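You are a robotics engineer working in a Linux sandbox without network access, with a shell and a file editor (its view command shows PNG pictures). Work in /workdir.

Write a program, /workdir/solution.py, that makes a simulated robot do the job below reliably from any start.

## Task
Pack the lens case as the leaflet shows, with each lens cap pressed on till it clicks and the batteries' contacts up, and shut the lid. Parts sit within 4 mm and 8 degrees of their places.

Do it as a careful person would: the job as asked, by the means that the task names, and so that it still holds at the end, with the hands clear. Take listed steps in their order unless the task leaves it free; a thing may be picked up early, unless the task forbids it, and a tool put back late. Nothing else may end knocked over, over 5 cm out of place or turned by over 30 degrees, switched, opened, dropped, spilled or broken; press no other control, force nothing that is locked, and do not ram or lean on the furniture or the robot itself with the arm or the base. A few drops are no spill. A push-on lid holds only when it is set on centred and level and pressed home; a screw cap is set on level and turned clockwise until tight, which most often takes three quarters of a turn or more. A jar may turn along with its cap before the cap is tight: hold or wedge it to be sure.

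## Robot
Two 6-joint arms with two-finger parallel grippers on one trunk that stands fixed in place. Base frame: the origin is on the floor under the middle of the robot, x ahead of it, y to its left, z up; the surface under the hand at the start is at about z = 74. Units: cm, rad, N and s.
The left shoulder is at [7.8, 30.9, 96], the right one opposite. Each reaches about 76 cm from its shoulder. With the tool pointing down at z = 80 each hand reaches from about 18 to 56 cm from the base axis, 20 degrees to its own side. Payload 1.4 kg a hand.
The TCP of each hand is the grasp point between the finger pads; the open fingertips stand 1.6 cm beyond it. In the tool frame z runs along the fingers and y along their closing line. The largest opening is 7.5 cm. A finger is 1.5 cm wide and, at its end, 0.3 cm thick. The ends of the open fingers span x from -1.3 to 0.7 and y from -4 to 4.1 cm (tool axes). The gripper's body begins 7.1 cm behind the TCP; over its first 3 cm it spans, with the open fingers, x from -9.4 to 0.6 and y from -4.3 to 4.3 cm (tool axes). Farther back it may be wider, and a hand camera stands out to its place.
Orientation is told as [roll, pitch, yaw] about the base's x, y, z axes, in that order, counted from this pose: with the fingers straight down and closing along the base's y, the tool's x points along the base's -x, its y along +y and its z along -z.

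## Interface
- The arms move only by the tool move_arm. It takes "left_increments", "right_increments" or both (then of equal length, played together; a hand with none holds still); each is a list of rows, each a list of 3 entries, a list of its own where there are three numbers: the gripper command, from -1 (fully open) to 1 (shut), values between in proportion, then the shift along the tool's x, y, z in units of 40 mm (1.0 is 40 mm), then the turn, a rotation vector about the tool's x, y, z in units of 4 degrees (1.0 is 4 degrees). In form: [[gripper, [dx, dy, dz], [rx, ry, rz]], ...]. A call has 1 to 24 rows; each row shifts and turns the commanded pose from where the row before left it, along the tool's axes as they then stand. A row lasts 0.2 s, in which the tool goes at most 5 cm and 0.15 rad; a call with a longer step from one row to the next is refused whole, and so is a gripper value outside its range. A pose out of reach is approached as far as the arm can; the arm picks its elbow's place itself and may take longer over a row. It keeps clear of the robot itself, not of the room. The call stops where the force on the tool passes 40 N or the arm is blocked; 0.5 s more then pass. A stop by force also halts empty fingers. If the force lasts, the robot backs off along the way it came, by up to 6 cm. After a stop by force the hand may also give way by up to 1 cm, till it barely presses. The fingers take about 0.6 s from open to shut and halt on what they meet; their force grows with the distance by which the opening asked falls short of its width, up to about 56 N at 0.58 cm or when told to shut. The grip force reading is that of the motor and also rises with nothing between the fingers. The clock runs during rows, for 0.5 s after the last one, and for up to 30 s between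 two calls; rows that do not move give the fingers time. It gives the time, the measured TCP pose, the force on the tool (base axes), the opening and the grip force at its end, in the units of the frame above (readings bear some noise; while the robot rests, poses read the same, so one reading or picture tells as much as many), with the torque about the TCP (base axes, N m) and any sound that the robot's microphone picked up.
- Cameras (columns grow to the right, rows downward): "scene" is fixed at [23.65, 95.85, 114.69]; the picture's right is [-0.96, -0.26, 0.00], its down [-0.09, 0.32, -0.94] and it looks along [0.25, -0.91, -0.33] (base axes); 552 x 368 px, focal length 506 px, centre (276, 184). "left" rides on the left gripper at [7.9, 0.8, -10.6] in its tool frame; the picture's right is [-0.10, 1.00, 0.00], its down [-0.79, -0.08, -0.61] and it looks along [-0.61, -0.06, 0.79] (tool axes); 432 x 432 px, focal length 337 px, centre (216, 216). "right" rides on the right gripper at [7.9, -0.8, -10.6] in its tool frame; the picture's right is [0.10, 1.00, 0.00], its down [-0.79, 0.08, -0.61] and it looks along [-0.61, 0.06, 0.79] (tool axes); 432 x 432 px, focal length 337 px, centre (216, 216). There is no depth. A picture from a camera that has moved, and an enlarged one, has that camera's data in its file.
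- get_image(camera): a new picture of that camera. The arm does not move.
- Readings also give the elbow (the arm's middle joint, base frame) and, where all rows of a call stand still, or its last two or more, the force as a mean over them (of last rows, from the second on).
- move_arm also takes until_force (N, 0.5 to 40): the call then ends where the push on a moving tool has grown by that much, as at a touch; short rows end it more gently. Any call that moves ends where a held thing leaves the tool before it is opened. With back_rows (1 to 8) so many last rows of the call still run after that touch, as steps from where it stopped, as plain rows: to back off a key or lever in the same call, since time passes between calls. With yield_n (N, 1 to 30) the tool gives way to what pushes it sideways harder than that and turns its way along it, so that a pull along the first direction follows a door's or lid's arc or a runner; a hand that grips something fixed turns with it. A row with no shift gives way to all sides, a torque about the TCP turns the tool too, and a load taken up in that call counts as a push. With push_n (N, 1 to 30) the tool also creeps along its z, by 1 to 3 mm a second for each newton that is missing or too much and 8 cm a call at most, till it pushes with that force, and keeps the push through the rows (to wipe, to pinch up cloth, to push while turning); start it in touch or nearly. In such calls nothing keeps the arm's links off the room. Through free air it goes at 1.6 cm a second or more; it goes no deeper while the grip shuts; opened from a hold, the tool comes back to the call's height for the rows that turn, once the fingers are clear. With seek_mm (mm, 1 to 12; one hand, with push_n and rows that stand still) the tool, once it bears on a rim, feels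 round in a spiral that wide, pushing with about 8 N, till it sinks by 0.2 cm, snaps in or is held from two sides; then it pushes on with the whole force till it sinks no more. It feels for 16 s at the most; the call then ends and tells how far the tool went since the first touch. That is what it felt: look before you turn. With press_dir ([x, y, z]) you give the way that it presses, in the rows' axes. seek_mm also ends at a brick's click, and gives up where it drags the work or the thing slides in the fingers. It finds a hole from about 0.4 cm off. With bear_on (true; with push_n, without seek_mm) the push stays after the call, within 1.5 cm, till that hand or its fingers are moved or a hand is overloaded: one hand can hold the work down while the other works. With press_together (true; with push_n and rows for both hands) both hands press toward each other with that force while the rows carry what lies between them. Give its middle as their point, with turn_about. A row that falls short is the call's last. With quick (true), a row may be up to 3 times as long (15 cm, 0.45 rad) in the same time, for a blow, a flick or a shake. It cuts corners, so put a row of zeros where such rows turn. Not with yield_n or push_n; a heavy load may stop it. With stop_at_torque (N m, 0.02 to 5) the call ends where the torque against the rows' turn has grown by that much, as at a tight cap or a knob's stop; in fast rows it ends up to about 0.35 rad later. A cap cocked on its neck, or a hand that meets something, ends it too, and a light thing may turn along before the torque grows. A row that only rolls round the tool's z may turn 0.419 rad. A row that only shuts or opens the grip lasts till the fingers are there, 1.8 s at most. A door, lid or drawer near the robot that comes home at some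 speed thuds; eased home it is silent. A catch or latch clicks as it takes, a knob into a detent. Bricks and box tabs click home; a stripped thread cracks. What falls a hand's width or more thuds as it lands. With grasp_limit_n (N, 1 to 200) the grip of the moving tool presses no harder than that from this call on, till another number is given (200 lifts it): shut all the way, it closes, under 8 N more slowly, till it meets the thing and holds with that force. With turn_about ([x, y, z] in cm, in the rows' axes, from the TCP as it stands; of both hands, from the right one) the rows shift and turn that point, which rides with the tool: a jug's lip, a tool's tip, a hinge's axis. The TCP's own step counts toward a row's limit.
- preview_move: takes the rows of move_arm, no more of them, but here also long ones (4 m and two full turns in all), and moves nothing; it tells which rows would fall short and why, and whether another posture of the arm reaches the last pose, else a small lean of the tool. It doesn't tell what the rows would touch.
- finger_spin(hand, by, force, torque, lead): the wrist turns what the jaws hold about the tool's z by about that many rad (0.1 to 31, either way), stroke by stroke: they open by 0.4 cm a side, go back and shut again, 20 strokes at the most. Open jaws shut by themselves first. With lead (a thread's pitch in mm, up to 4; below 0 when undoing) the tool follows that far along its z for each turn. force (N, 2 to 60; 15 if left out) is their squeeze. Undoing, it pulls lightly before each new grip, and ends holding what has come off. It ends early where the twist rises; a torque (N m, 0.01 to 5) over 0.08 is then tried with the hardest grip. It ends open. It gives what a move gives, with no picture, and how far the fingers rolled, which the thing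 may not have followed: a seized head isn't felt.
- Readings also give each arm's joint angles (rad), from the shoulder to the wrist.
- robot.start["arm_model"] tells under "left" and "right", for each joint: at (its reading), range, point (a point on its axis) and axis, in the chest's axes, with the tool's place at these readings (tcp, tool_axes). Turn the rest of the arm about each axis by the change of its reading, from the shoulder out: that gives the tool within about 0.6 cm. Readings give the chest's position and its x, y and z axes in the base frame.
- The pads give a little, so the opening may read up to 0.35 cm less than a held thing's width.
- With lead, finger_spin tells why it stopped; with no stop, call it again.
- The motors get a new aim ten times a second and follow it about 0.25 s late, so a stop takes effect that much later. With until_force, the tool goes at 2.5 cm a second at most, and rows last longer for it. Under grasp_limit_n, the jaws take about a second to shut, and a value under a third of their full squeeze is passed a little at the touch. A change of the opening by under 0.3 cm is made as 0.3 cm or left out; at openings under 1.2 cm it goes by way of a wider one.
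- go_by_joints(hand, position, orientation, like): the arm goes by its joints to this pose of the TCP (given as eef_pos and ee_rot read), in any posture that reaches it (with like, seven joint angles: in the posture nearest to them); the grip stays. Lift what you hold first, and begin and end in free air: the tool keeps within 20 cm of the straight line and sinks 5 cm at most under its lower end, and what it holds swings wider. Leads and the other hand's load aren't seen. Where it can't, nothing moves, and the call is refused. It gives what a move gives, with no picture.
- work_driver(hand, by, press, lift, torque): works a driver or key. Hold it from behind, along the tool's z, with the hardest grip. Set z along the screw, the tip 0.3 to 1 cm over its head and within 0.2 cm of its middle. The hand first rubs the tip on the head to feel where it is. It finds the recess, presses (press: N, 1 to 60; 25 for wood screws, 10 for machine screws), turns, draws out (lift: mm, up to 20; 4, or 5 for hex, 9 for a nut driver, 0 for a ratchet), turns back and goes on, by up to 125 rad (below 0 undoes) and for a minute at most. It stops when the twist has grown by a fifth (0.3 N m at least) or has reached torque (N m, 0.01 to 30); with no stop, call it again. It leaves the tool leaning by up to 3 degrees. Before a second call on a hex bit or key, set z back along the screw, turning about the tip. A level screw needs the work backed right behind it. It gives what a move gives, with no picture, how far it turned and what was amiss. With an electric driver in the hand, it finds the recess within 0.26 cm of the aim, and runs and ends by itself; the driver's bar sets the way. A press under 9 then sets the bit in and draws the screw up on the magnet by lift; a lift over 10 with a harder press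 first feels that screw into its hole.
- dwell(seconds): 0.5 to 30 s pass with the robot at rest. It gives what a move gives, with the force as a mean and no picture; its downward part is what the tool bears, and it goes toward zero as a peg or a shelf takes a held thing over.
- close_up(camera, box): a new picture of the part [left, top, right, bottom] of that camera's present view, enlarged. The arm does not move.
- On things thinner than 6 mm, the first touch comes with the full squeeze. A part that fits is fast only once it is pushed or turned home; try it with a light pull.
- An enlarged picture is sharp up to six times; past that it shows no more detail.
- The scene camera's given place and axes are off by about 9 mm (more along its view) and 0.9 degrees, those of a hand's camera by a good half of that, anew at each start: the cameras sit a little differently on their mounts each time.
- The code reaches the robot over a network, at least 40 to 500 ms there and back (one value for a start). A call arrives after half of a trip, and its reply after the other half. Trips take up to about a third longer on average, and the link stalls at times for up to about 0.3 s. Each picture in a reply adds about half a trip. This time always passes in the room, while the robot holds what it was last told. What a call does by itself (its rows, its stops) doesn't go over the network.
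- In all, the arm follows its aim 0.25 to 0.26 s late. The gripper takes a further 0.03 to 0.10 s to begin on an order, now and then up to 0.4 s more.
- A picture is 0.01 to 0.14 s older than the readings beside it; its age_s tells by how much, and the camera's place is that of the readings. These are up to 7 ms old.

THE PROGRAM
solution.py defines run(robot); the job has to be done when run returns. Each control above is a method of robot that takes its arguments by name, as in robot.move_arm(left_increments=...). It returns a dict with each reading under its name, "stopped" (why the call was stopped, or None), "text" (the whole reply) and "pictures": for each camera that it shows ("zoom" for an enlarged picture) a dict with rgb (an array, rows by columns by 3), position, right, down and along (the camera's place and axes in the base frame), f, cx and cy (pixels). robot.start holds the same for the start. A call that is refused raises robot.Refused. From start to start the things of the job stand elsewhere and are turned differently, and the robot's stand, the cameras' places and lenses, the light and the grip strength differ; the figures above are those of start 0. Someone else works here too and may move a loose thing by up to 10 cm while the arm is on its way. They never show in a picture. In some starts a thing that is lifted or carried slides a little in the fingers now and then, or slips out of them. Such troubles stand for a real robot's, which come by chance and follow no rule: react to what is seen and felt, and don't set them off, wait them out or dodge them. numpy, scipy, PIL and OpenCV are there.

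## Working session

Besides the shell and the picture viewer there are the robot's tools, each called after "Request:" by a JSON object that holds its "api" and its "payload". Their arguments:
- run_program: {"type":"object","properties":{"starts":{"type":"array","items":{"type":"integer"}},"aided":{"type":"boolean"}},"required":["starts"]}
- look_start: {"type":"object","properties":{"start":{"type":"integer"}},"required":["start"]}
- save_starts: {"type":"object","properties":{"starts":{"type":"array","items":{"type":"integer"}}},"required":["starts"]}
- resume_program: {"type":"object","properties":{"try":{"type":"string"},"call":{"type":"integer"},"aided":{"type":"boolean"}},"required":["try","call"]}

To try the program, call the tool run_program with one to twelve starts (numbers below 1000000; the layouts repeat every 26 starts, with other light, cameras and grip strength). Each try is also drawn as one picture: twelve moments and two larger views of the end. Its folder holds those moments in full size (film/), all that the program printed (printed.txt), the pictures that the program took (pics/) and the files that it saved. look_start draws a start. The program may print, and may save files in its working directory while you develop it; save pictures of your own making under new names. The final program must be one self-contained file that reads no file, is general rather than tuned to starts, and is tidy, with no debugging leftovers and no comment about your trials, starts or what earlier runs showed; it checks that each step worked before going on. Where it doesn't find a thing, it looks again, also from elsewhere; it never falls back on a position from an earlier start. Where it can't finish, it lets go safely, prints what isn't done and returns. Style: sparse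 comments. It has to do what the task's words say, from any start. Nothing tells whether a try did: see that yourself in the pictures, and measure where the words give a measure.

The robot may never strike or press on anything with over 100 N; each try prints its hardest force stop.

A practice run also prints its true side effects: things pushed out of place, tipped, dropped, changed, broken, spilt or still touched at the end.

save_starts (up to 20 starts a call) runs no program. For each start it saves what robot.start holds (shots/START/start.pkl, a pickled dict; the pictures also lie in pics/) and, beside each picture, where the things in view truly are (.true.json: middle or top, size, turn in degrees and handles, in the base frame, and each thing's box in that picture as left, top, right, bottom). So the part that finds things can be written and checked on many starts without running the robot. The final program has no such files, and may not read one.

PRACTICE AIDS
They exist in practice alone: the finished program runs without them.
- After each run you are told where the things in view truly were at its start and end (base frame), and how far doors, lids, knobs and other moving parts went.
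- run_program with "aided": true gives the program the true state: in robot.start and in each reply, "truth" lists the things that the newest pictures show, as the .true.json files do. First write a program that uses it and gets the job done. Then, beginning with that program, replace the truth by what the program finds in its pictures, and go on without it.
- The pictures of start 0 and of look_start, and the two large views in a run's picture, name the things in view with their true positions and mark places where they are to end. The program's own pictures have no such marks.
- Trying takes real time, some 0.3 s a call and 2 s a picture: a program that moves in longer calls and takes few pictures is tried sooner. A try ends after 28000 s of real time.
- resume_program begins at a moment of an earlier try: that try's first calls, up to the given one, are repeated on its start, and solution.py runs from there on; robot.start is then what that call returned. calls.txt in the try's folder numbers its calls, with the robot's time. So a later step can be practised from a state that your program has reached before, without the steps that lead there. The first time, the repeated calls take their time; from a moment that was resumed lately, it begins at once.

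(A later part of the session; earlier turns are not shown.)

```bash
cd /workdir; ls -la . src dev; wc -l src/*.py; cat src/a_geo.py src/b_edges.py
```

```text
.:
total 120
drwxr-xr-x  9 agent agent  4096 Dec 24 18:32 .
drwxr-xr-x 22 root  root   4096 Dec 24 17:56 ..
drwxr-xr-x  3 agent agent  4096 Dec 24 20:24 dev
drwxr-xr-x  2 agent agent  4096 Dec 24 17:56 pics
drwxr-xr-x 47 agent agent  4096 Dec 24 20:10 runs
drwxr-xr-x 32 agent agent  4096 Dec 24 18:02 shots
-rw-r--r--  1 agent agent 84887 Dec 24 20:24 solution.py
drwxr-xr-x  2 agent agent  4096 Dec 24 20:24 src
drwxr-xr-x  3 agent agent  4096 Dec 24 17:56 start0
drwxr-xr-x  2 agent agent  4096 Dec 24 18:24 view

dev:
total 228
drwxr-xr-x 3 agent agent  4096 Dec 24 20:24 .
drwxr-xr-x 9 agent agent  4096 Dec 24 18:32 ..
drwxr-xr-x 2 agent agent  4096 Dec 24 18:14 __pycache__
-rw-r--r-- 1 agent agent  3404 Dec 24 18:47 ard.py
-rw-r--r-- 1 agent agent  5537 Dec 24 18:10 ba.py
-rw-r--r-- 1 agent agent   221 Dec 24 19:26 build.py
-rw-r--r-- 1 agent agent  1539 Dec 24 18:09 common.py
-rw-r--r-- 1 agent agent  5350 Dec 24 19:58 dbg.py
-rw-r--r-- 1 agent agent  3102 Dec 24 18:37 dims.py
-rw-r--r-- 1 agent agent  1967 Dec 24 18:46 emod.py
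-rw-r--r-- 1 agent agent  1337 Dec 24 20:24 feas.py
-rw-r--r-- 1 agent agent  2195 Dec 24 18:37 fing.py
-rw-r--r-- 1 agent agent   545 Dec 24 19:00 hue.py
-rw-r--r-- 1 agent agent  2216 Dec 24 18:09 kin.py
-rw-r--r-- 1 agent agent   501 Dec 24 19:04 leaf.py
-rw-r--r-- 1 agent agent  1233 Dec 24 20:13 lensba.py
-rw-r--r-- 1 agent agent  1966 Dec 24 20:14 lensba2.py
-rw-r--r-- 1 agent agent  2945 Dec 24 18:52 lib.py
-rw-r--r-- 1 agent agent  1791 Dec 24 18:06 mot.py
-rw-r--r-- 1 agent agent   678 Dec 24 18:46 obs.py
-rw-r--r-- 1 agent agent   258 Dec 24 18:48 par.sh
-rw-r--r-- 1 agent agent   402 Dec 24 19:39 sh.py
-rw-r--r-- 1 agent agent  1152 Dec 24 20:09 stiff.py
-rw-r--r-- 1 agent agent  2029 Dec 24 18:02 t1.py
-rw-r--r-- 1 agent agent  1238 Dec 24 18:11 t2.py
-rw-r--r-- 1 agent agent  1957 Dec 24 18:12 t3.py
-rw-r--r-- 1 agent agent   823 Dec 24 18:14 t4.py
-rw-r--r-- 1 agent agent   888 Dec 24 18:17 t5.py
-rw-r--r-- 1 agent agent   652 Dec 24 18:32 t6.py
-rw-r--r-- 1 agent agent  2189 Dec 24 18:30 t7.py
-rw-r--r-- 1 agent agent   610 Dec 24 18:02 tab.py
-rw-r--r-- 1 agent agent   906 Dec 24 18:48 tcase.py
-rw-r--r-- 1 agent agent   684 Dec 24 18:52 tp2.py
-rw-r--r-- 1 agent agent  1263 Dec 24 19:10 tp3.py
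-rw-r--r-- 1 agent agent   928 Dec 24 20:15 tparts.py
-rw-r--r-- 1 agent agent 61565 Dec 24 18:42 truth.json
-rw-r--r-- 1 agent agent   522 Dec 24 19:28 x1.py
-rw-r--r-- 1 agent agent   434 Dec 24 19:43 x2.py
-rw-r--r-- 1 agent agent   977 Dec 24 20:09 x3.py
-rw-r--r-- 1 agent agent   680 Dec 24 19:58 x4.py

src:
total 104
drwxr-xr-x 2 agent agent  4096 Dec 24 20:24 .
drwxr-xr-x 9 agent agent  4096 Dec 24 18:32 ..
-rw-r--r-- 1 agent agent  4371 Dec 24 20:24 a_geo.py
-rw-r--r-- 1 agent agent  9613 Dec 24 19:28 b_edges.py
-rw-r--r-- 1 agent agent 11504 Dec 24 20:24 c_models.py
-rw-r--r-- 1 agent agent 14205 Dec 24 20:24 d_world.py
-rw-r--r-- 1 agent agent  1738 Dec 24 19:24 e_body.py
-rw-r--r-- 1 agent agent 10521 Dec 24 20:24 f_arm.py
-rw-r--r-- 1 agent agent  5986 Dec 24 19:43 g_look.py
-rw-r--r-- 1 agent agent  7692 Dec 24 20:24 h_plan.py
-rw-r--r-- 1 agent agent 10327 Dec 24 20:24 i_hands.py
-rw-r--r-- 1 agent agent  3578 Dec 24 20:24 j_job.py
  147 src/a_geo.py
  204 src/b_edges.py
  213 src/c_models.py
  279 src/d_world.py
   35 src/e_body.py
  210 src/f_arm.py
  120 src/g_look.py
  156 src/h_plan.py
  225 src/i_hands.py
   65 src/j_job.py
 1654 total
"""Packs the lens case: lenses, caps, filters, batteries, then shuts the lid. Units: cm, rad, N."""
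import copy
import heapq
from collections import namedtuple

import cv2
import numpy as np
from scipy.spatial.transform import Rotation

cv2.setNumThreads(1)
DEG = np.pi / 180
TABLE = 74.0
EX, EY, EZ = np.eye(3)


# Rigid transforms, as 4 x 4 matrices with any leading axes.

def shift(x=0.0, y=0.0, z=0.0):
    x, y, z = np.broadcast_arrays(x, y, z)
    T = np.zeros(x.shape + (4, 4)) + np.eye(4)
    T[..., 0, 3], T[..., 1, 3], T[..., 2, 3] = x, y, z
    return T


def turn(axis, angle):
    T = np.zeros(np.shape(angle) + (4, 4)) + np.eye(4)
    i, j = (axis + 1) % 3, (axis + 2) % 3
    T[..., i, i] = T[..., j, j] = np.cos(angle)
    T[..., j, i] = np.sin(angle)
    T[..., i, j] = -T[..., j, i]
    return T


def flat(x, y, yaw=0.0, z=TABLE):
    return shift(x, y, z) @ turn(2, yaw)


def from_twist(v):
    T = shift(*v[:3])
    T[:3, :3] = Rotation.from_rotvec(v[3:]).as_matrix()
    return T


def to_twist(T):
    return np.r_[T[:3, 3], Rotation.from_matrix(T[:3, :3]).as_rotvec()]


def inv(T):
    U = np.zeros_like(T)
    U[..., :3, :3] = np.swapaxes(T[..., :3, :3], -1, -2)
    U[..., :3, 3] = -(U[..., :3, :3] @ T[..., :3, 3:])[..., 0]
    U[..., 3, 3] = 1
    return U


def apply(T, points):
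    return points @ np.swapaxes(T[..., :3, :3], -1, -2) + T[..., None, :3, 3]


def yaw_of(T):
    return np.arctan2(T[..., 1, 0], T[..., 0, 0])


def lean_of(T):
    return np.arccos(np.clip(T[..., 2, 2], -1, 1))


def level(T, z):
    return flat(T[..., 0, 3], T[..., 1, 3], yaw_of(T), z)


def wrap(angle, period=2 * np.pi):
    return (angle + period / 2) % period - period / 2


def norm(v):
    return np.sqrt(np.square(v).sum(-1))


def unit(v):
    v = np.asarray(v, float)
    return v / np.maximum(norm(v), 1e-9)[..., None]


def grid(*axes):
    return [a.ravel() for a in np.meshgrid(*axes, indexing='ij')]


def span(half, step):
    n = int(round(half / step))
    return np.arange(-n, n + 1) * step


# Arm kinematics. side is +1 for the left arm and -1 for the right one.
# Joints: heading, shoulder, elbow, wrist pitch, wrist side, roll.

UPPER, FORE, WRIST, HAND, OFFSET, BEND = 26.4, 25.23, 7.41, 16.64, 4.4, 0.24
Q_LOW = np.array([-1.9, -1.1, BEND + 0.22, -1.5, -1.48, -2.0])
Q_HIGH = np.array([1.9, 1.7, 2.7, 1.5, 1.48, 2.0])
STIFFNESS = np.array([80, 80, 80, 10, 10, 10]) * 100.0
DOWN = np.diag([-1.0, 1.0, -1.0, 1.0])


def links(side, q):
    q = np.moveaxis(np.asarray(q, float), -1, 0)
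    upper = shift(6, 30 * side, 96) @ turn(2, q[0]) @ shift(2) @ turn(1, q[1])
    fore = upper @ shift(z=UPPER) @ turn(1, q[2] - BEND)
    wrist = fore @ shift(z=FORE) @ turn(1, q[3] + BEND)
    tool = wrist @ shift(z=WRIST) @ turn(0, q[4]) @ turn(2, q[5]) @ shift(OFFSET, 0, HAND)
    return upper, fore, wrist, tool


def fk(side, q):
    return links(side, q)[3]


def ik(side, T):
    joint = T[..., :3, 3] - T[..., :3, :3] @ [OFFSET, 0, HAND] - [6, 30 * side, 96]
    heading = np.arctan2(joint[..., 1], joint[..., 0])
    M = turn(2, -heading) @ T
    pitch = np.arctan2(M[..., 0, 2], M[..., 2, 2]) % (2 * np.pi)
    r = norm(joint[..., :2]) - 2 - WRIST * np.sin(pitch)
    z = joint[..., 2] - WRIST * np.cos(pitch)
    elbow = np.arccos(np.clip((r * r + z * z - UPPER ** 2 - FORE ** 2) / (2 * UPPER * FORE), -1, 1))
    shoulder = np.arctan2(r, z) - np.arctan2(FORE * np.sin(elbow), UPPER + FORE * np.cos(elbow))
    return np.stack([heading, shoulder, elbow + BEND, pitch - shoulder - elbow - BEND,
                     -np.arcsin(np.clip(M[..., 1, 2], -1, 1)), np.arctan2(M[..., 1, 0], M[..., 1, 1])], -1)


def slack(q):
    """How far the joints are from their limits; negative where the pose is out of reach."""
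    return np.minimum(q - Q_LOW, Q_HIGH - q).min(-1)


def loaded(side, q, force):
    """The joint angles to ask for so that the soft joints, held at q, push with this force."""
    levers = (fk(side, q[..., None, :] + 1e-4 * np.eye(6)) - fk(side, q)[..., None, :, :])[..., :3, 3] / 1e-4
    return q + levers @ force / STIFFNESS


def camera_mount(side):
    along = unit([-0.6097, -0.0593 * side, 0.7904])
    right = unit([-0.0975 * side, 0.9952, 0.0])
    right = unit(right - along * (right @ along))
    T = shift(7.96, 0.765 * side, -10.64)
    T[:3, :3] = np.c_[right, np.cross(along, right), along]
    return T


# Pictures, and models made of edge points that are matched against them.

def lookup(image, u, v):
    u, v = np.atleast_2d(u - 0.5).astype(np.float32), np.atleast_2d(v - 0.5).astype(np.float32)
    return cv2.remap(image, u, v, cv2.INTER_LINEAR, borderValue=(np.nan,) * 4)


class View:
    """A hand camera's picture as log colour; what the gripper hides is NaN."""

    def __init__(self, picture, arm):
        self.arm, self.q, self.width = arm, arm.q.copy(), arm.width
        self.f, self.centre = picture['f'], np.array([picture['cx'], picture['cy']])
        rgb = np.asarray(picture['rgb'], np.float32)
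        self.size = np.array(rgb.shape[1::-1])
        self.log = cv2.GaussianBlur(np.log((rgb + 12) / (330 - rgb)), (0, 0), 0.7)

    @property
    def tool(self):
        return self.arm.tool_at(self.q)

    @property
    def pose(self):
        return self.tool @ self.arm.mount

    def pixels(self, points):
        depth = np.where(points[..., 2:] > 1, points[..., 2:], np.nan)
        return points[..., :2] / depth * self.f + self.centre

    def hide(self, corners, margin):
        """Blanks the outline of a convex body whose corners are given in the camera's frame."""
        points = corners[:, :2] / np.maximum(corners[:, 2:], 0.5) * self.f + self.centre
        hull = cv2.convexHull(np.clip(points, -2e4, 2e4).astype(np.int32))
        mask = np.zeros(self.log.shape[:2], np.uint8)
        cv2.fillConvexPoly(mask, hull, 1)
        cv2.polylines(mask, [hull], True, 1, max(1, int(2 * margin * self.f)))
        self.log[mask > 0] = np.nan

    def hide_gripper(self, margin=0.012):
        for hull in gripper_hulls(self.width):
            self.hide(apply(inv(self.arm.mount), hull), margin)

    def without(self, solids):
        view = copy.copy(self)
        view.log = self.log.copy()
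        for solid in solids:
            view.hide(apply(inv(self.pose), solid.corners()), 0.01)
        return view

    def colours(self, T, points):
        """Log colour at points of a model whose pose in the world is T."""
        uv = np.nan_to_num(self.pixels(apply(inv(self.pose) @ T, points)), nan=-9)
        chunks = [lookup(self.log, *uv[k:k + 30000].T)[0] for k in range(0, len(uv), 30000)]
        return np.vstack(chunks + [np.zeros((0, 3))])


class Edges:
    """Each point has a place, a tangent, a way outward, a face that must be seen, one that must not,
    and the colour step expected from outside to inside (zero where any step will do)."""

    def __init__(self, *pieces):
        self.rows = np.vstack(pieces)
        self.place, self.tangent, self.out, self.front, self.back, self.step = np.split(self.rows, 6, 1)

    def facing(self, eye):
        ray = unit(eye[..., None, :] - self.place)
        return ((ray * self.front).sum(-1) > 0.12) & ((ray * self.back).sum(-1) <= 0.05)


def edge_rows(*columns):
    return np.hstack(np.broadcast_arrays(*[np.atleast_2d(c) for c in columns]))


def circle(x, y, z, radius, count):
    a = np.arange(count) * 2 * np.pi / count
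    out = np.c_[np.cos(a), np.sin(a), 0 * a]
    return out * radius + [x, y, z], np.cross(EZ, out), out


def oblong(x, y, z, length, width, spacing):
    parts = []
    for out, half, across in ((EX, length, width), (EY, width, length)):
        count = max(1, int(round(across / spacing)))
        along = (np.arange(count)[:, None] + 0.5 - count / 2) / count * (across - 0.1)
        for sign in (1, -1):
            tangent = np.cross(EZ, sign * out)
            parts.append(edge_rows([x, y, z] + sign * out * half / 2 + along * tangent, tangent, sign * out))
    return np.split(np.vstack(parts), 3, 1)


def marking(curve, step):
    return edge_rows(*curve, EZ, 0 * EZ, unit(step))


def top_edge(curve, step):
    place, tangent, out = curve
    return edge_rows(place, tangent, unit(out + EZ), EZ, out, unit(step))


def side_edge(curve, step, inside=1):
    """A level line on an upright face; inside is +1 where the inside lies above it."""
    place, tangent, out = curve
    return edge_rows(place, tangent, inside * unit(out - EZ), out, 0 * EZ, unit(step))


def match(view, model, poses, gap):
    """For each pose in the world, how well the picture shows the model's steps, from -1 to 1."""
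    if not len(poses):
        return np.zeros(0)
    channels, which = np.unique(model.step, axis=0, return_inverse=True)
    blur = max(0.3, 0.4 * gap * view.f / np.median(norm(poses[::17, :3, 3] - view.pose[:3, 3])))
    images = [cv2.GaussianBlur(view.log @ c.astype(np.float32) if c.any() else view.log, (0, 0), blur) for c in channels]
    lens = np.array([[view.f, 0, view.centre[0], 0], [0, view.f, view.centre[1], 0], [0, 0, 1, 0]])
    scores = []
    for start in range(0, len(poses), 2000):
        T = inv(view.pose) @ poses[start:start + 2000]
        P, eye = (lens @ T).astype(np.float32), inv(T)[:, :3, 3]
        eye = (eye / norm(eye)[:, None]).astype(np.float32)
        total, count, due = np.zeros((3, len(T)))
        for k, image in enumerate(images):
            pick = which.ravel() == k
            sides = []
            for sign in (-1, 1):
                X = np.c_[model.place[pick] + sign * gap * model.out[pick], np.ones(pick.sum())].T.astype(np.float32)
                depth = 1 / np.maximum(P[:, 2] @ X, 1e-3)
                sides.append(lookup(image, P[:, 0] @ X * depth, P[:, 1] @ X * depth))
            step = sides[0] - sides[1] if image.ndim == 2 else 0.6 * norm(sides[0] - sides[1]) - 0.05
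            facing = (eye @ model.front[pick].T.astype(np.float32) > 0.12) \
                & (eye @ model.back[pick].T.astype(np.float32) <= 0.05)
            seen = facing & (step == step)
            total += np.where(seen, np.clip(step * 3.3, -1, 1), 0).sum(1)
            count += seen.sum(1)
            due += facing.sum(1)
        scores.append(total / (0.65 * count + 0.35 * due + 1e-6))
    return np.concatenate(scores)


def find_edges(view, model, T, reach):
    """Looks up to reach (cm) across each edge of the model, posed at T in the camera's frame."""
    index = np.flatnonzero(model.facing(inv(T)[:3, 3]))
    X = apply(T, model.place[index])
    uv = view.pixels(X)
    along = unit(view.pixels(X + 0.01 * model.tangent[index] @ T[:3, :3].T) - uv)
    normal = np.c_[-along[:, 1], along[:, 0]]
    normal *= np.sign(((view.pixels(X + 0.01 * model.out[index] @ T[:3, :3].T) - uv) * normal).sum(1))[:, None]
    keep = np.all((uv > 0) & (uv < view.size), 1) & np.isfinite(normal[:, 0])
    index, X, uv, normal = index[keep], X[keep], uv[keep], normal[keep]
    if not len(index):
        return index, uv, normal, np.zeros(0, bool)
    pixels = np.maximum(reach * view.f / X[:, 2], 2.0)
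    pitch = np.maximum(pixels / 14, 0.5)
    offsets = np.arange(-17, 18) * pitch[:, None]
    line = lookup(view.log, uv[:, :1] + offsets * normal[:, :1], uv[:, 1:] + offsets * normal[:, 1:])
    step, offsets = line[:, :-4] - line[:, 4:], offsets[:, 3:-3]
    clear = np.isfinite(step[:, 11:20, 0]).all(1)
    step = np.nan_to_num(step)
    size, wanted = norm(step), model.step[index]
    strength = np.where(wanted.any(1)[:, None], (step * wanted[:, None]).sum(2), size)
    before, peak, after = strength[:, :-2], strength[:, 1:-1], strength[:, 2:]
    chroma = np.abs(wanted.sum(1))[:, None] < 0.9
    good = (peak >= before) & (peak > after) & (peak > 0.09) & (np.abs(offsets) <= pixels[:, None]) \
        & (peak > np.where(chroma, 0.15, 0.6) * size[:, 1:-1])
    merit = good * np.sqrt(np.abs(peak)) * np.exp(-0.7 * (offsets / pixels[:, None]) ** 2)
    at = np.arange(len(index)), merit.argmax(1)
    fine = 0.5 * (before[at] - after[at]) / np.minimum(before[at] - 2 * peak[at] + after[at], -1e-6)
    found = uv + (offsets[at] + np.clip(fine, -1, 1) * pitch)[:, None] * normal
    return index[clear], found[clear], normal[clear], good[at][clear]


class Fit:
    """Moves a model from the pose T (camera frame) onto the picture's edges. The pose is expected at
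    prior, with the covariance doubt along and about the model's axes."""

    def __init__(self, view, model, T, reaches, doubt, prior=None):
        prior, firmness = T if prior is None else prior, np.linalg.inv(doubt)
        self.info = np.zeros((6, 6))
        for reach in reaches:
            self.support, self.count, self.seen, self.index = 0.0, 0, 0.0, []
            index, found, normal, good = find_edges(view, model, T, reach)
            if good.sum() < 6:
                break
            place, found, normal = model.place[index[good]], found[good], normal[good]
            for _ in range(3):
                X = apply(T, place)
                scale = view.f / X[:, 2]
                error = np.nan_to_num(((found - view.pixels(X)) * normal).sum(1), nan=99)
                push = np.c_[normal, -(normal * X[:, :2]).sum(1) / X[:, 2]] * scale[:, None] @ T[:3, :3]
                J = np.c_[push, np.cross(place, push)]
                weight = 0.5 / (np.maximum(reach * scale / 3, 0.6) ** 2 + error ** 2)
                self.info = J.T @ (J * weight[:, None])
                pull = J.T @ (weight * error) - firmness @ to_twist(inv(prior) @ T)
                T = T @ from_twist(np.linalg.solve(self.info + firmness, pull))
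            self.index = index[good][np.abs(error) < np.maximum(0.05 * scale, 0.9)]
            self.count = len(self.index)
            self.support = self.count / len(index)
            self.seen = len(index) / max(1, model.facing(inv(T)[:3, 3]).sum())
        self.pose, self.world = T, view.pose @ T
        self.doubt = np.linalg.inv(self.info + firmness)


def doubt(*sigma):
    return np.diag(np.square(sigma))
```

```bash
cd /workdir; cat src/c_models.py src/d_world.py
```

```text
# The things of the job. A part's frame is at the middle of its foot, the case's at the middle of its foam's top,
# with x along the hinge and y toward it.

ANY = (0, 0, 0)
ON_DARK = {'red': (1, -0.3, -0.3), 'yellow': (1, 0.8, -0.4), 'green': (-0.3, 1, 0.1), 'white': (1, 1, 1),
           'orange': (1, 0.5, -0.2), 'blue': (0, 0.4, 1), 'grey': (1, 1, 1)}
ON_TABLE = {'red': (1, -0.6, -0.4), 'yellow': (0.6, 0.4, -1), 'green': (-0.65, 1, -0.35), 'white': (1, 0.6, 0.2),
            'orange': (1, 0, -1), 'blue': (-1, 0, 1), 'grey': (-1, 0, 1), 'gold': (0.5, 0.3, -1),
            'black': (0.45, -0.25, -1)}
HUES = {'red': ((0.55, -0.15), (2, 0.1)), 'yellow': ((0.15, 0.5), (0.35, 1.6)), 'green': ((-0.4, 0.25), (-1.6, 1.4)),
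        'white': ((-0.25, -0.25), (0.15, 0.15))}
LENSES = {'red': (5.5, 4.8, -10.72), 'yellow': (5.1, 5.2, -3.42), 'green': (4.7, 5.5, 3.88), 'white': (4.3, 5.8, 11.18)}
FILTERS = {'orange': -11.5, 'blue': -7.5, 'grey': -3.5}
RACK_SLOTS, RACK_FLOOR = (-4.2, 0, 4.2), 0.6
WELL_Y, SLOT_Y, POCKET_Y, POCKETS = 4.2, -3.8, -4.0, (3.5, 10.3)
FOAM, DEPTH = TABLE + 3.8, 3.0
HINGE, LID_OPEN, LID_LENGTH, LID_DEPTH = 8.9, 108 * DEG, 17.6, 4.6
CAP_HEIGHT, CAP_DEPTH = 1.4, 1.1


def has_hue(logs, colour, within=0.3):
    """HUES gives each paint's range of (red - green, green - blue); yellow is paler still in full sun."""
    a, b = np.array(HUES[colour])
    chroma = -np.diff(logs, axis=-1) - a
    bleached = np.clip(logs.max(-1) - 0.3, 0, 0.3) * (colour == 'yellow')
    return norm(chroma - np.clip(chroma @ (b - a) / ((b - a) @ (b - a)), -bleached, 1)[..., None] * (b - a)) < within


def case_edges():
    labels = [marking(oblong(x, 0.7, 0, 2.65, 0.76, 0.33), ON_DARK[c]) for c, (_, _, x) in LENSES.items()]
    labels += [marking(oblong(x, -7.34, 0, 2.24, 0.94, 0.33), ON_DARK[c]) for c, x in FILTERS.items()]
    return Edges(*labels, marking(oblong(0, 0, 0, 29.98, 16.37, 0.8), (-1, -0.1, 0.5)))


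def bevelled_top(radius, height, count, step):
    """The outline of a round top with a bevelled edge: either of the bevel's rims, as the view has it."""
    place, tangent, out = circle(0, 0, height, radius, count)
    bevel = unit(out + EZ)
    return (edge_rows(place - 0.12 * EZ, tangent, bevel, bevel, out, unit(step)),
            edge_rows(place - 0.12 * out, tangent, bevel, EZ, bevel - 0.07 * EZ, unit(step)))


def lens_edges(colour, count):
    r, h = LENSES[colour][0] / 2, LENSES[colour][1]
    place, tangent, out = circle(0, 0, h - 1.29, r, count)
    return Edges(edge_rows(place, tangent, unit(out + EZ), unit(out + 0.3 * EZ), out - 0.07 * EZ, unit(ON_TABLE[colour])),
                 side_edge(circle(0, 0, h - 2, r, count), ON_DARK[colour]),
                 side_edge(circle(0, 0, h - 1.27, r - 0.24, count), ON_DARK[colour], -1),
                 side_edge(circle(0, 0, 0.36, r - 0.02, count // 2), ON_TABLE['black']),
                 *bevelled_top(r - 0.33, h, count // 2, ON_TABLE['black']))


def cap_edges(colour, count):
    r = LENSES[colour][0] / 2
    return Edges(*bevelled_top(r, CAP_HEIGHT, count, ON_TABLE[colour]), side_edge(circle(0, 0, 0, r, count), ON_TABLE[colour]))


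def battery_edges(spacing):
    contacts = [marking(oblong(x, 0, 5.22, 0.4, 0.81, spacing), ON_TABLE['gold']) for x in (-0.81, 0, 0.81)]
    return Edges(*contacts, top_edge(oblong(0, 0, 5.1, 3.78, 2.18, 1.6 * spacing), ON_TABLE['white']),
                 side_edge(oblong(0, 0, 0.1, 3.78, 2.18, 1.6 * spacing), ON_TABLE['white']))


def rack_edges(spacing):
    outline = [edge(oblong(0, 0, z, 13, 7.2, spacing), (1, 0.2, -1)) for edge, z in ((top_edge, 2), (side_edge, 0))]
    return Edges(*outline)


def box_edges(size, spacing):
    """All twelve edges of a box, each seen while one of its two faces is."""
    rows, axes, half = [], np.eye(3), np.array(size) / 2
    for k, first, second in zip(*grid(range(3), (-1, 1), (-1, 1))):
        a, b = first * axes[k - 1], second * axes[k - 2]
        count = int(max(size[k] / spacing, 7))
        place = (a + b + EZ + axes[k] * np.linspace(-0.8, 0.8, count)[:, None]) * half - 0.02 * (a + b)
        rows += [edge_rows(place, axes[k], unit(a + b), front, back, ANY) for front, back in ((a, 0 * a), (b, a))]
    return Edges(*rows)


def finger_edges():
    outer = np.array([[0.64, 3.945, 1.6], [0.655, 4.42, -1.16], [0.685, 5.76, -4.41]])
    inner = np.array([[0.48, 3.742, 1.6], [-0.53, 3.75, 1.63], [-1.83, 3.77, 0.26], [-4.94, 3.96, -3.32]])
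    lines = [(a, b, 8, EY) for a, b in zip(outer, outer[1:])] + [(a, b, 6, -EY) for a, b in zip(inner, inner[1:])]
    rows = []
    for mirror in ([1, 1, 1], [1, -1, 1]):
        for a, b, count, out in lines + [(outer[0], inner[0], 3, EZ)]:
            place = a + (b - a) * np.linspace(0.15, 0.85, count)[:, None]
            rows.append(edge_rows(place * mirror, unit(b - a) * mirror, out * mirror, unit(EX - EZ), 0 * EZ,
                                  unit([-0.7, -1, -1.3])))
    return Edges(*rows)


def gripper_hulls(width):
    """Convex pieces of the gripper as its own camera sees it, in the tool frame."""
    front = [[0.65, 0.2, 1.63], [0.6, 0, 1.63], [-0.55, 0, 1.65], [-1.85, 0, 0.3], [-3.1, 0.05, -1.2], [0.67, 0.7, -1.2]]
    back = [[-3.1, 0.05, -1.2], [0.67, 0.7, -1.2], [-5, 0.2, -3.3], [-9.5, 0.4, -4.3], [0.7, 2.8, -5.8], [0.7, 0.3, -6.5]]
    hulls = [(np.array(piece) + [0, width / 2, 0]) * [1, sign, 1] for piece in (front, back) for sign in (1, -1)]
    return hulls + [np.c_[tuple(grid([0.8, -9.5], [-6.5, 6.5], [-5.9, -10]))]]


CASE_EDGES, FINGER_EDGES = case_edges(), finger_edges()


class Solid:
    """A box, given by its pose and its ranges, whose upright corners are rounded by radius."""

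    def __init__(self, pose, xs, ys, zs, radius=0.0, owner=None):
        ranges = np.array([xs, ys, zs], float)
        self.pose, self.half = pose @ shift(*ranges.mean(1)), np.ptp(ranges, axis=1) / 2
        self.radius, self.owner, self.inverse = radius, owner, inv(self.pose)

    def distance(self, points):
        excess = np.abs(points @ self.inverse[:3, :3].T + self.inverse[:3, 3]) - self.half
        x, y, z = excess[..., 0] + self.radius, excess[..., 1] + self.radius, excess[..., 2]
        side = np.hypot(np.maximum(x, 0), np.maximum(y, 0)) + np.minimum(np.maximum(x, y), 0) - self.radius
        return np.hypot(np.maximum(side, 0), np.maximum(z, 0)) + np.minimum(np.maximum(side, z), 0)

    def corners(self, margin=0.0):
        if self.radius:
            return apply(self.pose, np.vstack([circle(0, 0, z * self.half[2], self.radius + margin, 20)[0] for z in (-1, 1)]))
        return apply(self.pose, np.c_[tuple(grid(*[(-h, h) for h in self.half + [margin, margin, 0]]))])

    def blocks(self, eye, points, margin=0.0):
        a, b = [p @ self.inverse[:3, :3].T + self.inverse[:3, 3] for p in (eye, points)]
        half = self.half + margin - [0.1 * self.radius, 0.1 * self.radius, 0]
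        ray = np.where(np.abs(b - a) < 1e-9, 1e-9, b - a)
        near, far = (-half - a) / ray, (half - a) / ray
        return np.maximum(np.minimum(near, far).max(-1), 0) < np.minimum(np.maximum(near, far).min(-1), 0.995)


def lid_frame(case, angle):
    """At the hinge, with the shut lid lying along -y and rising along z."""
    return case @ shift(y=HINGE) @ turn(0, -angle)


def case_solids(case, angle=LID_OPEN):
    lid = lid_frame(case, angle)
    return [Solid(case, (-15.5, 15.5), (-8.7, 8.9), (-3.8, 0), owner='case'),
            Solid(case, (-4.8, 4.8), (-11.4, -8.7), (-2.8, -0.6), owner='case'),
            Solid(lid, (-15.5, 15.5), (-LID_LENGTH, 0), (0, LID_DEPTH), owner='lid'),
            Solid(lid, (-2, 2), (-LID_LENGTH - 0.6, -LID_LENGTH), (-1.2, 1.5), owner='lid')]


class Thing:
    """A loose thing. Its pose is None while it hasn't been found; once packed it has a seat in the case's frame."""

    def __init__(self, kind, colour, size, model, rough, gap, period=0.0):
        self.kind, self.colour, self.size = kind, colour, np.array(size, float)
        self.model, self.rough, self.gap, self.period = model, rough, gap, period
        self.name = f'{colour} {kind}'.strip()
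        self.pose, self.seat, self.failures = None, None, 0

    def solid(self, pose=None):
        x, y, z = self.size
        return Solid(self.pose if pose is None else pose, (-x / 2, x / 2), (-y / 2, y / 2), (0, z),
                     0.0 if self.period else x / 2, self)

    def seats(self):
        if self.kind == 'battery':
            return [shift(x, POCKET_Y, -DEPTH) for x in POCKETS]
        if self.kind == 'filter':
            return [shift(FILTERS[self.colour], SLOT_Y, -DEPTH)]
        _, height, x = LENSES[self.colour]
        return [shift(x, WELL_Y, (height - CAP_DEPTH) * (self.kind == 'cap') - DEPTH)]

    def plausible(self, view, poses):
        """Those of the poses at which a point or two of the thing would have about the right colour."""
        if self.kind == 'cap':
            return poses[has_hue(view.colours(shift(z=CAP_HEIGHT), poses[:, :3, 3]), self.colour, 0.45)]
        if self.kind == 'lens' and self.colour != 'white':
            toward = unit((view.pose[:3, 3] - poses[:, :3, 3]) * [1, 1, 0]) * (self.size[0] / 2 - 0.05)
            return poses[np.any([has_hue(view.colours(shift(z=self.size[2] - drop), poses[:, :3, 3] + toward * out),
                                         self.colour, 0.4) for drop, out in ((1.4, 1), (1.1, 0.9), (1.7, 1.1))], 0)]
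        if self.kind == 'rack':
            logs = [view.colours(shift(x, y, 2), poses[:, :3, 3]) for x, y in zip(*grid(span(2, 2), span(2, 2)))]
            poses = poses[np.sum([log[:, 0] > log[:, 2] + 0.1 for log in logs], 0) >= 4]
        if self.kind == 'battery':
            gold = [view.colours(shift(x, y, 5.2), poses[:, :3, 3]) @ unit(ON_TABLE['gold'])
                    for x, y in ((0, 0), (0.7, 0.7), (-0.7, 0.7), (0.7, -0.7), (-0.7, -0.7))]
            poses = poses[gold[0] > np.sort(gold[1:], 0)[2] + 0.08]
        return (poses[:, None] @ turn(2, np.arange(0, self.period + 0.01, 0.21))).reshape(-1, 4, 4)

    def painted(self, view, model, fit):
        if self.kind not in ('lens', 'cap'):
            return True
        rows = [k for k in fit.index if self.kind == 'cap' or 1 < self.size[2] - model.place[k, 2] < 2.1]
        logs = view.colours(fit.world, (model.place - (0.15 if self.kind == 'lens' else 0.4) * model.out)[rows])
        return has_hue(logs, self.colour).sum() > 0.5 * max(len(rows), 10)


def make_parts():
    parts = [Thing('lens', c, (d, d, h), lens_edges(c, 64), lens_edges(c, 20), 0.3) for c, (d, h, _) in LENSES.items()]
    parts += [Thing('cap', c, (d, d, CAP_HEIGHT), cap_edges(c, 64), cap_edges(c, 20), 0.35)
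              for c, (d, _, _) in LENSES.items()]
    parts += [Thing('filter', c, (0.8, 5, 5), box_edges((0.8, 5, 5), 0.3), None, 0.2, np.pi) for c in FILTERS]
    return parts + [Thing('battery', '', (3.8, 2.2, 5.2), battery_edges(0.2), battery_edges(0.8), 0.22, np.pi)
                    for _ in POCKETS]


SHEET = turn(0, 63 * DEG) @ shift(y=14.85)


def leaflet_edges():
    """The three pictures of the shut case in the leaflet's lower row."""
    rows = []
    for x, slant, length, width in ((-5.1, -0.25, 8.2, 4.6), (4.9, -0.25, 8.2, 4.6), (15.0, 0, 9.0, 5.4)):
        place, tangent, out = oblong(0, 0, 0, length, width, 2.0)
        T = SHEET @ flat(x, -7.4, slant, 0)
        R = T[:3, :3].T
        rows.append(edge_rows(apply(T, place), tangent @ R, out @ R, EZ @ R, 0 * EZ, unit((1, -0.4, -0.7))))
    return Edges(*rows)


# What is known of the table and of the arms' own errors.

class Calibration:
    """Kalman filter over the case's x, y and yaw and, for each arm, the errors of its joints, base and camera."""

    SIGMA = [0.01, 0.008, 0.008, 0.035, 0.025, 0.04] + [0.9, 0.35, 0.2, 0.003, 0.007, 1e-4] + [0.3, 0.3, 0.5] + [0.004] * 3
    BASE_TILT = -1 * DEG

    def __init__(self):
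        self.x = np.zeros(39)
        self.forget()

    def forget(self):
        self.P = doubt(2, 2, 0.1, *self.SIGMA * 2)

    def errors(self, side, x=None):
        return (self.x if x is None else x)[12 - 9 * side:30 - 9 * side].reshape(3, 6)

    def base(self, side, x=None):
        foot = shift(6, 30 * side, 96)
        return foot @ from_twist(self.errors(side, x)[1]) @ turn(1, self.BASE_TILT) @ inv(foot)

    def tool(self, side, q, x=None):
        return self.base(side, x) @ fk(side, q + self.errors(side, x)[0])

    def joints(self, side, T):
        """The joint readings at which the tool truly is at T."""
        return ik(side, inv(self.base(side)) @ T) - self.errors(side)[0]

    def mount(self, side, x=None):
        return camera_mount(side) @ from_twist(self.errors(side, x)[2])

    def case(self, x=None):
        return flat(*(self.x if x is None else x)[:3], FOAM)

    def put_case(self, pose, sigma):
        self.x[:3] = pose[0, 3], pose[1, 3], yaw_of(pose)
        self.P[:3, :] = self.P[:, :3] = 0
        self.P[:3, :3] = doubt(sigma, sigma, sigma / 15)

    def expect(self, side, relative):
        """A relative pose as the filter expects it, its derivative by the state, and its covariance."""
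        T, H = relative(self.x), np.zeros((6, len(self.x)))
        for k in np.r_[:3, 12 - 9 * side:30 - 9 * side]:
            H[:, k] = to_twist(inv(T) @ relative(self.x + 1e-4 * np.eye(len(self.x))[k])) / 1e-4
        joints = H[:, 12 - 9 * side:18 - 9 * side]
        return T, H, H @ self.P @ H.T + 0.0022 ** 2 * joints @ joints.T + doubt(0.03, 0.03, 0.05, 0.002, 0.002, 0.002)

    def learn(self, expected, fit):
        T, H, S = expected
        change, gain = to_twist(inv(T) @ fit.pose), self.P @ H.T @ np.linalg.inv(S)
        if change @ np.linalg.solve(S, change) > 45:
            return False
        self.x += gain @ change
        self.P -= gain @ (S - fit.doubt) @ gain.T
        return True


def peaks(poses, scores, apart, count, least):
    chosen = []
    while len(chosen) < count and len(scores) and scores.max() > least:
        chosen.append(poses[scores.argmax()])
        far = norm(poses[:, :2, 3] - chosen[-1][:2, 3]) > apart
        poses, scores = poses[far], scores[far]
    return chosen


def best_near(view, model, pose, half, step, yaws, gap):
    x, y, yaw = grid(span(half, step), span(half, step), yaws)
    poses = pose @ flat(x, y, yaw, 0)
    scores = match(view, model, poses, gap)
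    return poses[scores.argmax()], scores.max()


class World:
    def __init__(self):
        self.calibration = Calibration()
        self.parts = make_parts()
        self.rack = Thing('rack', '', (13, 7.2, 2), rack_edges(0.4), rack_edges(1.6), 0.8, np.pi)
        self.leaflet, self.case_known, self.lid = None, False, LID_OPEN

    @property
    def case(self):
        return self.calibration.case()

    def solids(self, skip=(), case=None):
        case = self.case if case is None else case
        solids = [t.solid(None if t.seat is None else case @ t.seat) for t in self.parts + [self.rack] if t.pose is not None]
        if self.case_known:
            solids += case_solids(case, self.lid)
        if self.leaflet is not None:
            solids += [Solid(self.leaflet @ SHEET, (-21, 21), (-15, 15), (-1, 0.1), owner='leaflet'),
                       Solid(self.leaflet, (-21, 21), (11, 19.5), (0, 20), owner='leaflet')]
        return [s for s in solids if s.owner not in skip]

    def in_sight(self, eye, points, skip=(), margin=0.1, solids=None):
        clear = np.ones(points.shape[:-1], bool)
        for solid in self.solids(skip) if solids is None else solids:
            clear &= ~solid.blocks(eye, points, margin)
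        return clear

    def unhidden(self, view, model, pose, skip):
        clear = self.in_sight(view.pose[:3, 3], apply(pose, model.place), skip)
        return Edges(model.rows[clear]) if clear.sum() > 8 else None

    def see_fingers(self, view):
        """Finds how the camera sits on its mount, from the outline of the open fingers."""
        side = view.arm.side
        expected = self.calibration.expect(side, lambda x: inv(self.calibration.mount(side, x)))
        x, y = grid(span(1.1, 0.06), span(1.1, 0.06))
        poses = shift(x, y) @ expected[0]
        start = poses[match(view, FINGER_EDGES, view.pose @ poses, 0.1).argmax()]
        fit = Fit(view, FINGER_EDGES, start, (0.4, 0.3, 0.2, 0.1, 0.08), expected[2], expected[0])
        return fit.support > 0.55 and self.calibration.learn(expected, fit)

    def see_case(self, view):
        """Fits the case near where it is expected. Gives its pose as this picture has it, or None."""
        cal, side = self.calibration, view.arm.side
        if self.shown(view) < 30:
            return None
        expected = cal.expect(side, lambda x: inv(cal.tool(side, view.q, x) @ cal.mount(side, x)) @ cal.case(x))
        T, _, S = expected
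        model = self.unhidden(view, CASE_EDGES, self.case, ('case',))
        unsure = np.sqrt(max(S[0, 0], S[1, 1]))
        start, _ = best_near(view, model, self.case, min(3 * unsure + 0.2, 5), 0.25,
                             span(min(3 * np.sqrt(S[5, 5]), 0.2), 0.025), 0.22)
        fit = Fit(view, model, inv(view.pose) @ start, (0.5, 0.3, 0.15, 0.08)[int(unsure < 0.4):], S, T)
        labels = (model.step[fit.index].sum(1) > 0).sum()
        if fit.support < 0.55 or labels < (30 if unsure > 0.5 else 12) or not cal.learn(expected, fit):
            return None
        return view.pose @ fit.pose

    def search_case(self, views):
        """Looks for the coloured labels anywhere, and tries the case at every turn about each."""
        guesses = []
        for view in views:
            spots = self.spots(view, FOAM, 0.45, 0, ())
            for colour, at in (('green', (LENSES['green'][2], 0.7)), ('blue', (FILTERS['blue'], -7.34))):
                blob = Edges(marking(circle(0, 0, 0, 0.6, 8), ON_TABLE[colour]))
                for spot in peaks(spots, match(view, blob, spots, 0.55), 2.5, 4, 0.3):
                    x, y, yaw = grid(span(0.7, 0.7), [0], span(np.pi, 3 * DEG))
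                    poses = spot @ turn(2, yaw) @ shift(x - at[0], y - at[1])
                    pose = poses[match(view, CASE_EDGES, poses, 0.35).argmax()]
                    guesses.append((view, *best_near(view, CASE_EDGES, pose, 0.6, 0.3, span(3 * DEG, 1.5 * DEG), 0.3)))
        for view, pose, score in sorted(guesses, key=lambda g: -g[2])[:6]:
            self.calibration.put_case(pose, 2.0)
            self.case_known = True
            if score > 0.25 and self.see_case(view) is not None:
                return True
        self.case_known = False
        return False

    def calibrate(self, views, fingers):
        """The second round starts afresh from the first one's result, so that an early misfit doesn't stay."""
        for again in (False, True):
            if again:
                self.calibration.forget()
                for view in fingers:
                    self.see_fingers(view)
            for view in sorted(views, key=self.shown, reverse=True):
                self.see_case(view)

    def shown(self, view):
        clear = self.in_sight(view.pose[:3, 3], apply(self.case, CASE_EDGES.place), ('case',))
        return (clear & np.isfinite(view.colours(self.case, CASE_EDGES.place)[:, 0])).sum()

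    def spots(self, view, z, step, height, solids, around=None, within=0.0):
        """Places on the table whose point at this height the picture shows."""
        x, y = grid(np.arange(21, 82, step), np.arange(-62, 62, step))
        points = np.c_[x, y, 0 * x + z + height]
        if around is not None:
            points = points[norm(points[:, :2] - around[:2]) < within]
        eye = view.pose[:3, 3]
        uv = view.pixels(apply(inv(view.pose), points))
        keep = np.all((uv > 0) & (uv < view.size - 1), 1) & (norm(points - eye) < 62)
        points, uv = points[keep], uv[keep].astype(int)
        points = points[np.isfinite(view.log[uv[:, 1], uv[:, 0], 0])]
        for solid in solids:
            points = points[~solid.blocks(eye, points) & (solid.distance(points - [0, 0, height - 0.5]) > 0.8)]
        return shift(points[:, 0], points[:, 1], z)

    def search_leaflet(self, views):
        model, views = leaflet_edges(), [view.without(case_solids(self.case)) for view in views]
        x, y, yaw = grid(np.arange(48, 82, 1.2), np.arange(-55, 56, 1.6), np.radians(np.arange(-126, -53, 6)))
        poses = flat(x, y, yaw)
        for gap, half, step in ((1.2, 1.6, 0.4), (0.6, 0.6, 0.2), (0.4, 0, 1)):
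            total, middles = np.zeros(len(poses)), (poses @ [5, 3.4, 6.6, 1])[:, :3]
            for view in views:
                near = np.flatnonzero(np.all(np.abs(view.pixels(apply(inv(view.pose), middles)) - view.centre) < 230, 1))
                total[near] += np.maximum(match(view, model, poses[near], gap) - 0.3, 0)
            best = poses[total.argmax()]
            x, y, yaw = grid(span(half, step), span(half, step), span(3 * half * DEG, 3 * step * DEG))
            poses = best @ flat(x, y, yaw, 0)
        self.leaflet = best if total.max() > 0.7 else None

    def fit_standing(self, view, thing, pose, sigma=0.5):
        """Fits a thing that stands upright at about this pose; None if the picture doesn't show it there."""
        model = self.unhidden(view, thing.model, pose, (thing,))
        if model is None:
            return None
        fit = Fit(view, model, inv(view.pose) @ pose, (0.3, 0.15, 0.08),
                  doubt(sigma, sigma, 0.15, 0.008, 0.008, 0.1 if thing.period else 0.001))
        fit.seen *= len(model.rows) / len(thing.model.rows)
        if fit.seen < 0.3 or fit.count < 10 or not thing.painted(view, model, fit):
            return None
        fit.thing, fit.view = thing, view
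        fit.merit = max(match(view, model, fit.world[None], 0.15)[0], 0) * fit.support * min(fit.seen + 0.2, 1)
        return fit

    def refit(self, view, thing, pose, within):
        model = self.unhidden(view, thing.model, pose, (thing,))
        if model is None:
            return None
        for step in (within / 7, within / 30):
            pose, _ = best_near(view, model, pose, 7 * step, step, span(step * bool(thing.period), step / 4), max(step, 0.1))
        return self.fit_standing(view, thing, pose)

    def sightings(self, view, things, around=None, within=0.0):
        """Every place where this picture seems to show one of these things."""
        found, spots = [], {}
        big = [s for s in self.solids() if isinstance(s.owner, str)]
        for thing in {t.name: t for t in things}.values():
            step = 1.1 * thing.gap
            if thing.kind not in spots:
                spots[thing.kind] = self.spots(view, TABLE, step, 0.8 * thing.size[2], big, around, within)
            poses = thing.plausible(view, spots[thing.kind])
            many = 1 if thing.colour in ('red', 'green') else 3
            for pose in peaks(poses, match(view, thing.rough, poses, thing.gap), 2.5, many, 0.3):
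                pose, score = best_near(view, thing.model, pose, step, step / 3, span(0.12 * bool(thing.period), 0.04), 0.17)
                found.append(self.fit_standing(view, thing, pose) if score > 0.25 else None)
        return [fit for fit in found if fit and fit.merit > 0.15]

    def assign(self, fits, things):
        """Gives the things, the surest first, the places on which their sightings agree; yields each with its votes."""
        fits = list(fits)
        while True:
            solids, names = self.solids(), [t.name for t in things if t.pose is None]
            fits = [f for f in fits if f.thing.name in names
                    and all(s.distance(f.world[:3, 3] + EZ * 0.7) > 0.3 * f.thing.size[1] for s in solids)]
            groups = [[g for g in fits if g.thing.name == f.thing.name and norm(g.world[:2, 3] - f.world[:2, 3]) < 1.2]
                      for f in fits]
            votes = [sum(g.merit ** 3 for g in group) for group in groups]
            if not fits or max(votes) < 0.1:
                return
            group = groups[int(np.argmax(votes))]
            best = max(group, key=lambda f: f.merit / norm(f.pose[:3, 3]))
            thing = next(t for t in things if t.name == best.thing.name and t.pose is None)
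            thing.pose = level(best.world, TABLE)
            yield thing, max(votes)
            fits = [f for f in fits if f not in group]
            if thing is self.rack and thing.pose is not None:
                self.fill_rack([f.view for f in group])

    def fill_rack(self, views):
        """Tells the filters in the rack's three slots apart by how warm their colour is."""
        top = np.c_[tuple(grid([0], span(2, 0.5), [4.95]))]
        slots = [self.rack.pose @ shift(x, 0, RACK_FLOOR) for x in RACK_SLOTS]
        logs = [np.vstack([view.colours(slot, top) for view in views]) for slot in slots]
        warmth = [np.nan_to_num(log[:, 0] - log[:, 2]).sum() / (np.isfinite(log[:, 0]).sum() + 1) for log in logs]
        for colour, k in zip(('blue', 'grey', 'orange'), np.argsort(warmth)):
            self.part('filter', colour).pose = slots[k]

    def move(self, thing, pose):
        if thing is self.rack:
            for part in self.parts:
                if part.kind == 'filter' and part.pose is not None and part.seat is None:
                    part.pose = pose @ inv(thing.pose) @ part.pose
        thing.pose = pose

    def loose(self, kind=None):
        return [p for p in self.parts if p.seat is None and kind in (None, p.kind)]

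    def free_seats(self, part):
        return [seat for seat in part.seats() if not any(np.array_equal(seat, p.seat) for p in self.parts)]

    def part(self, kind, colour):
        return next(p for p in self.parts if (p.kind, p.colour) == (kind, colour))
```

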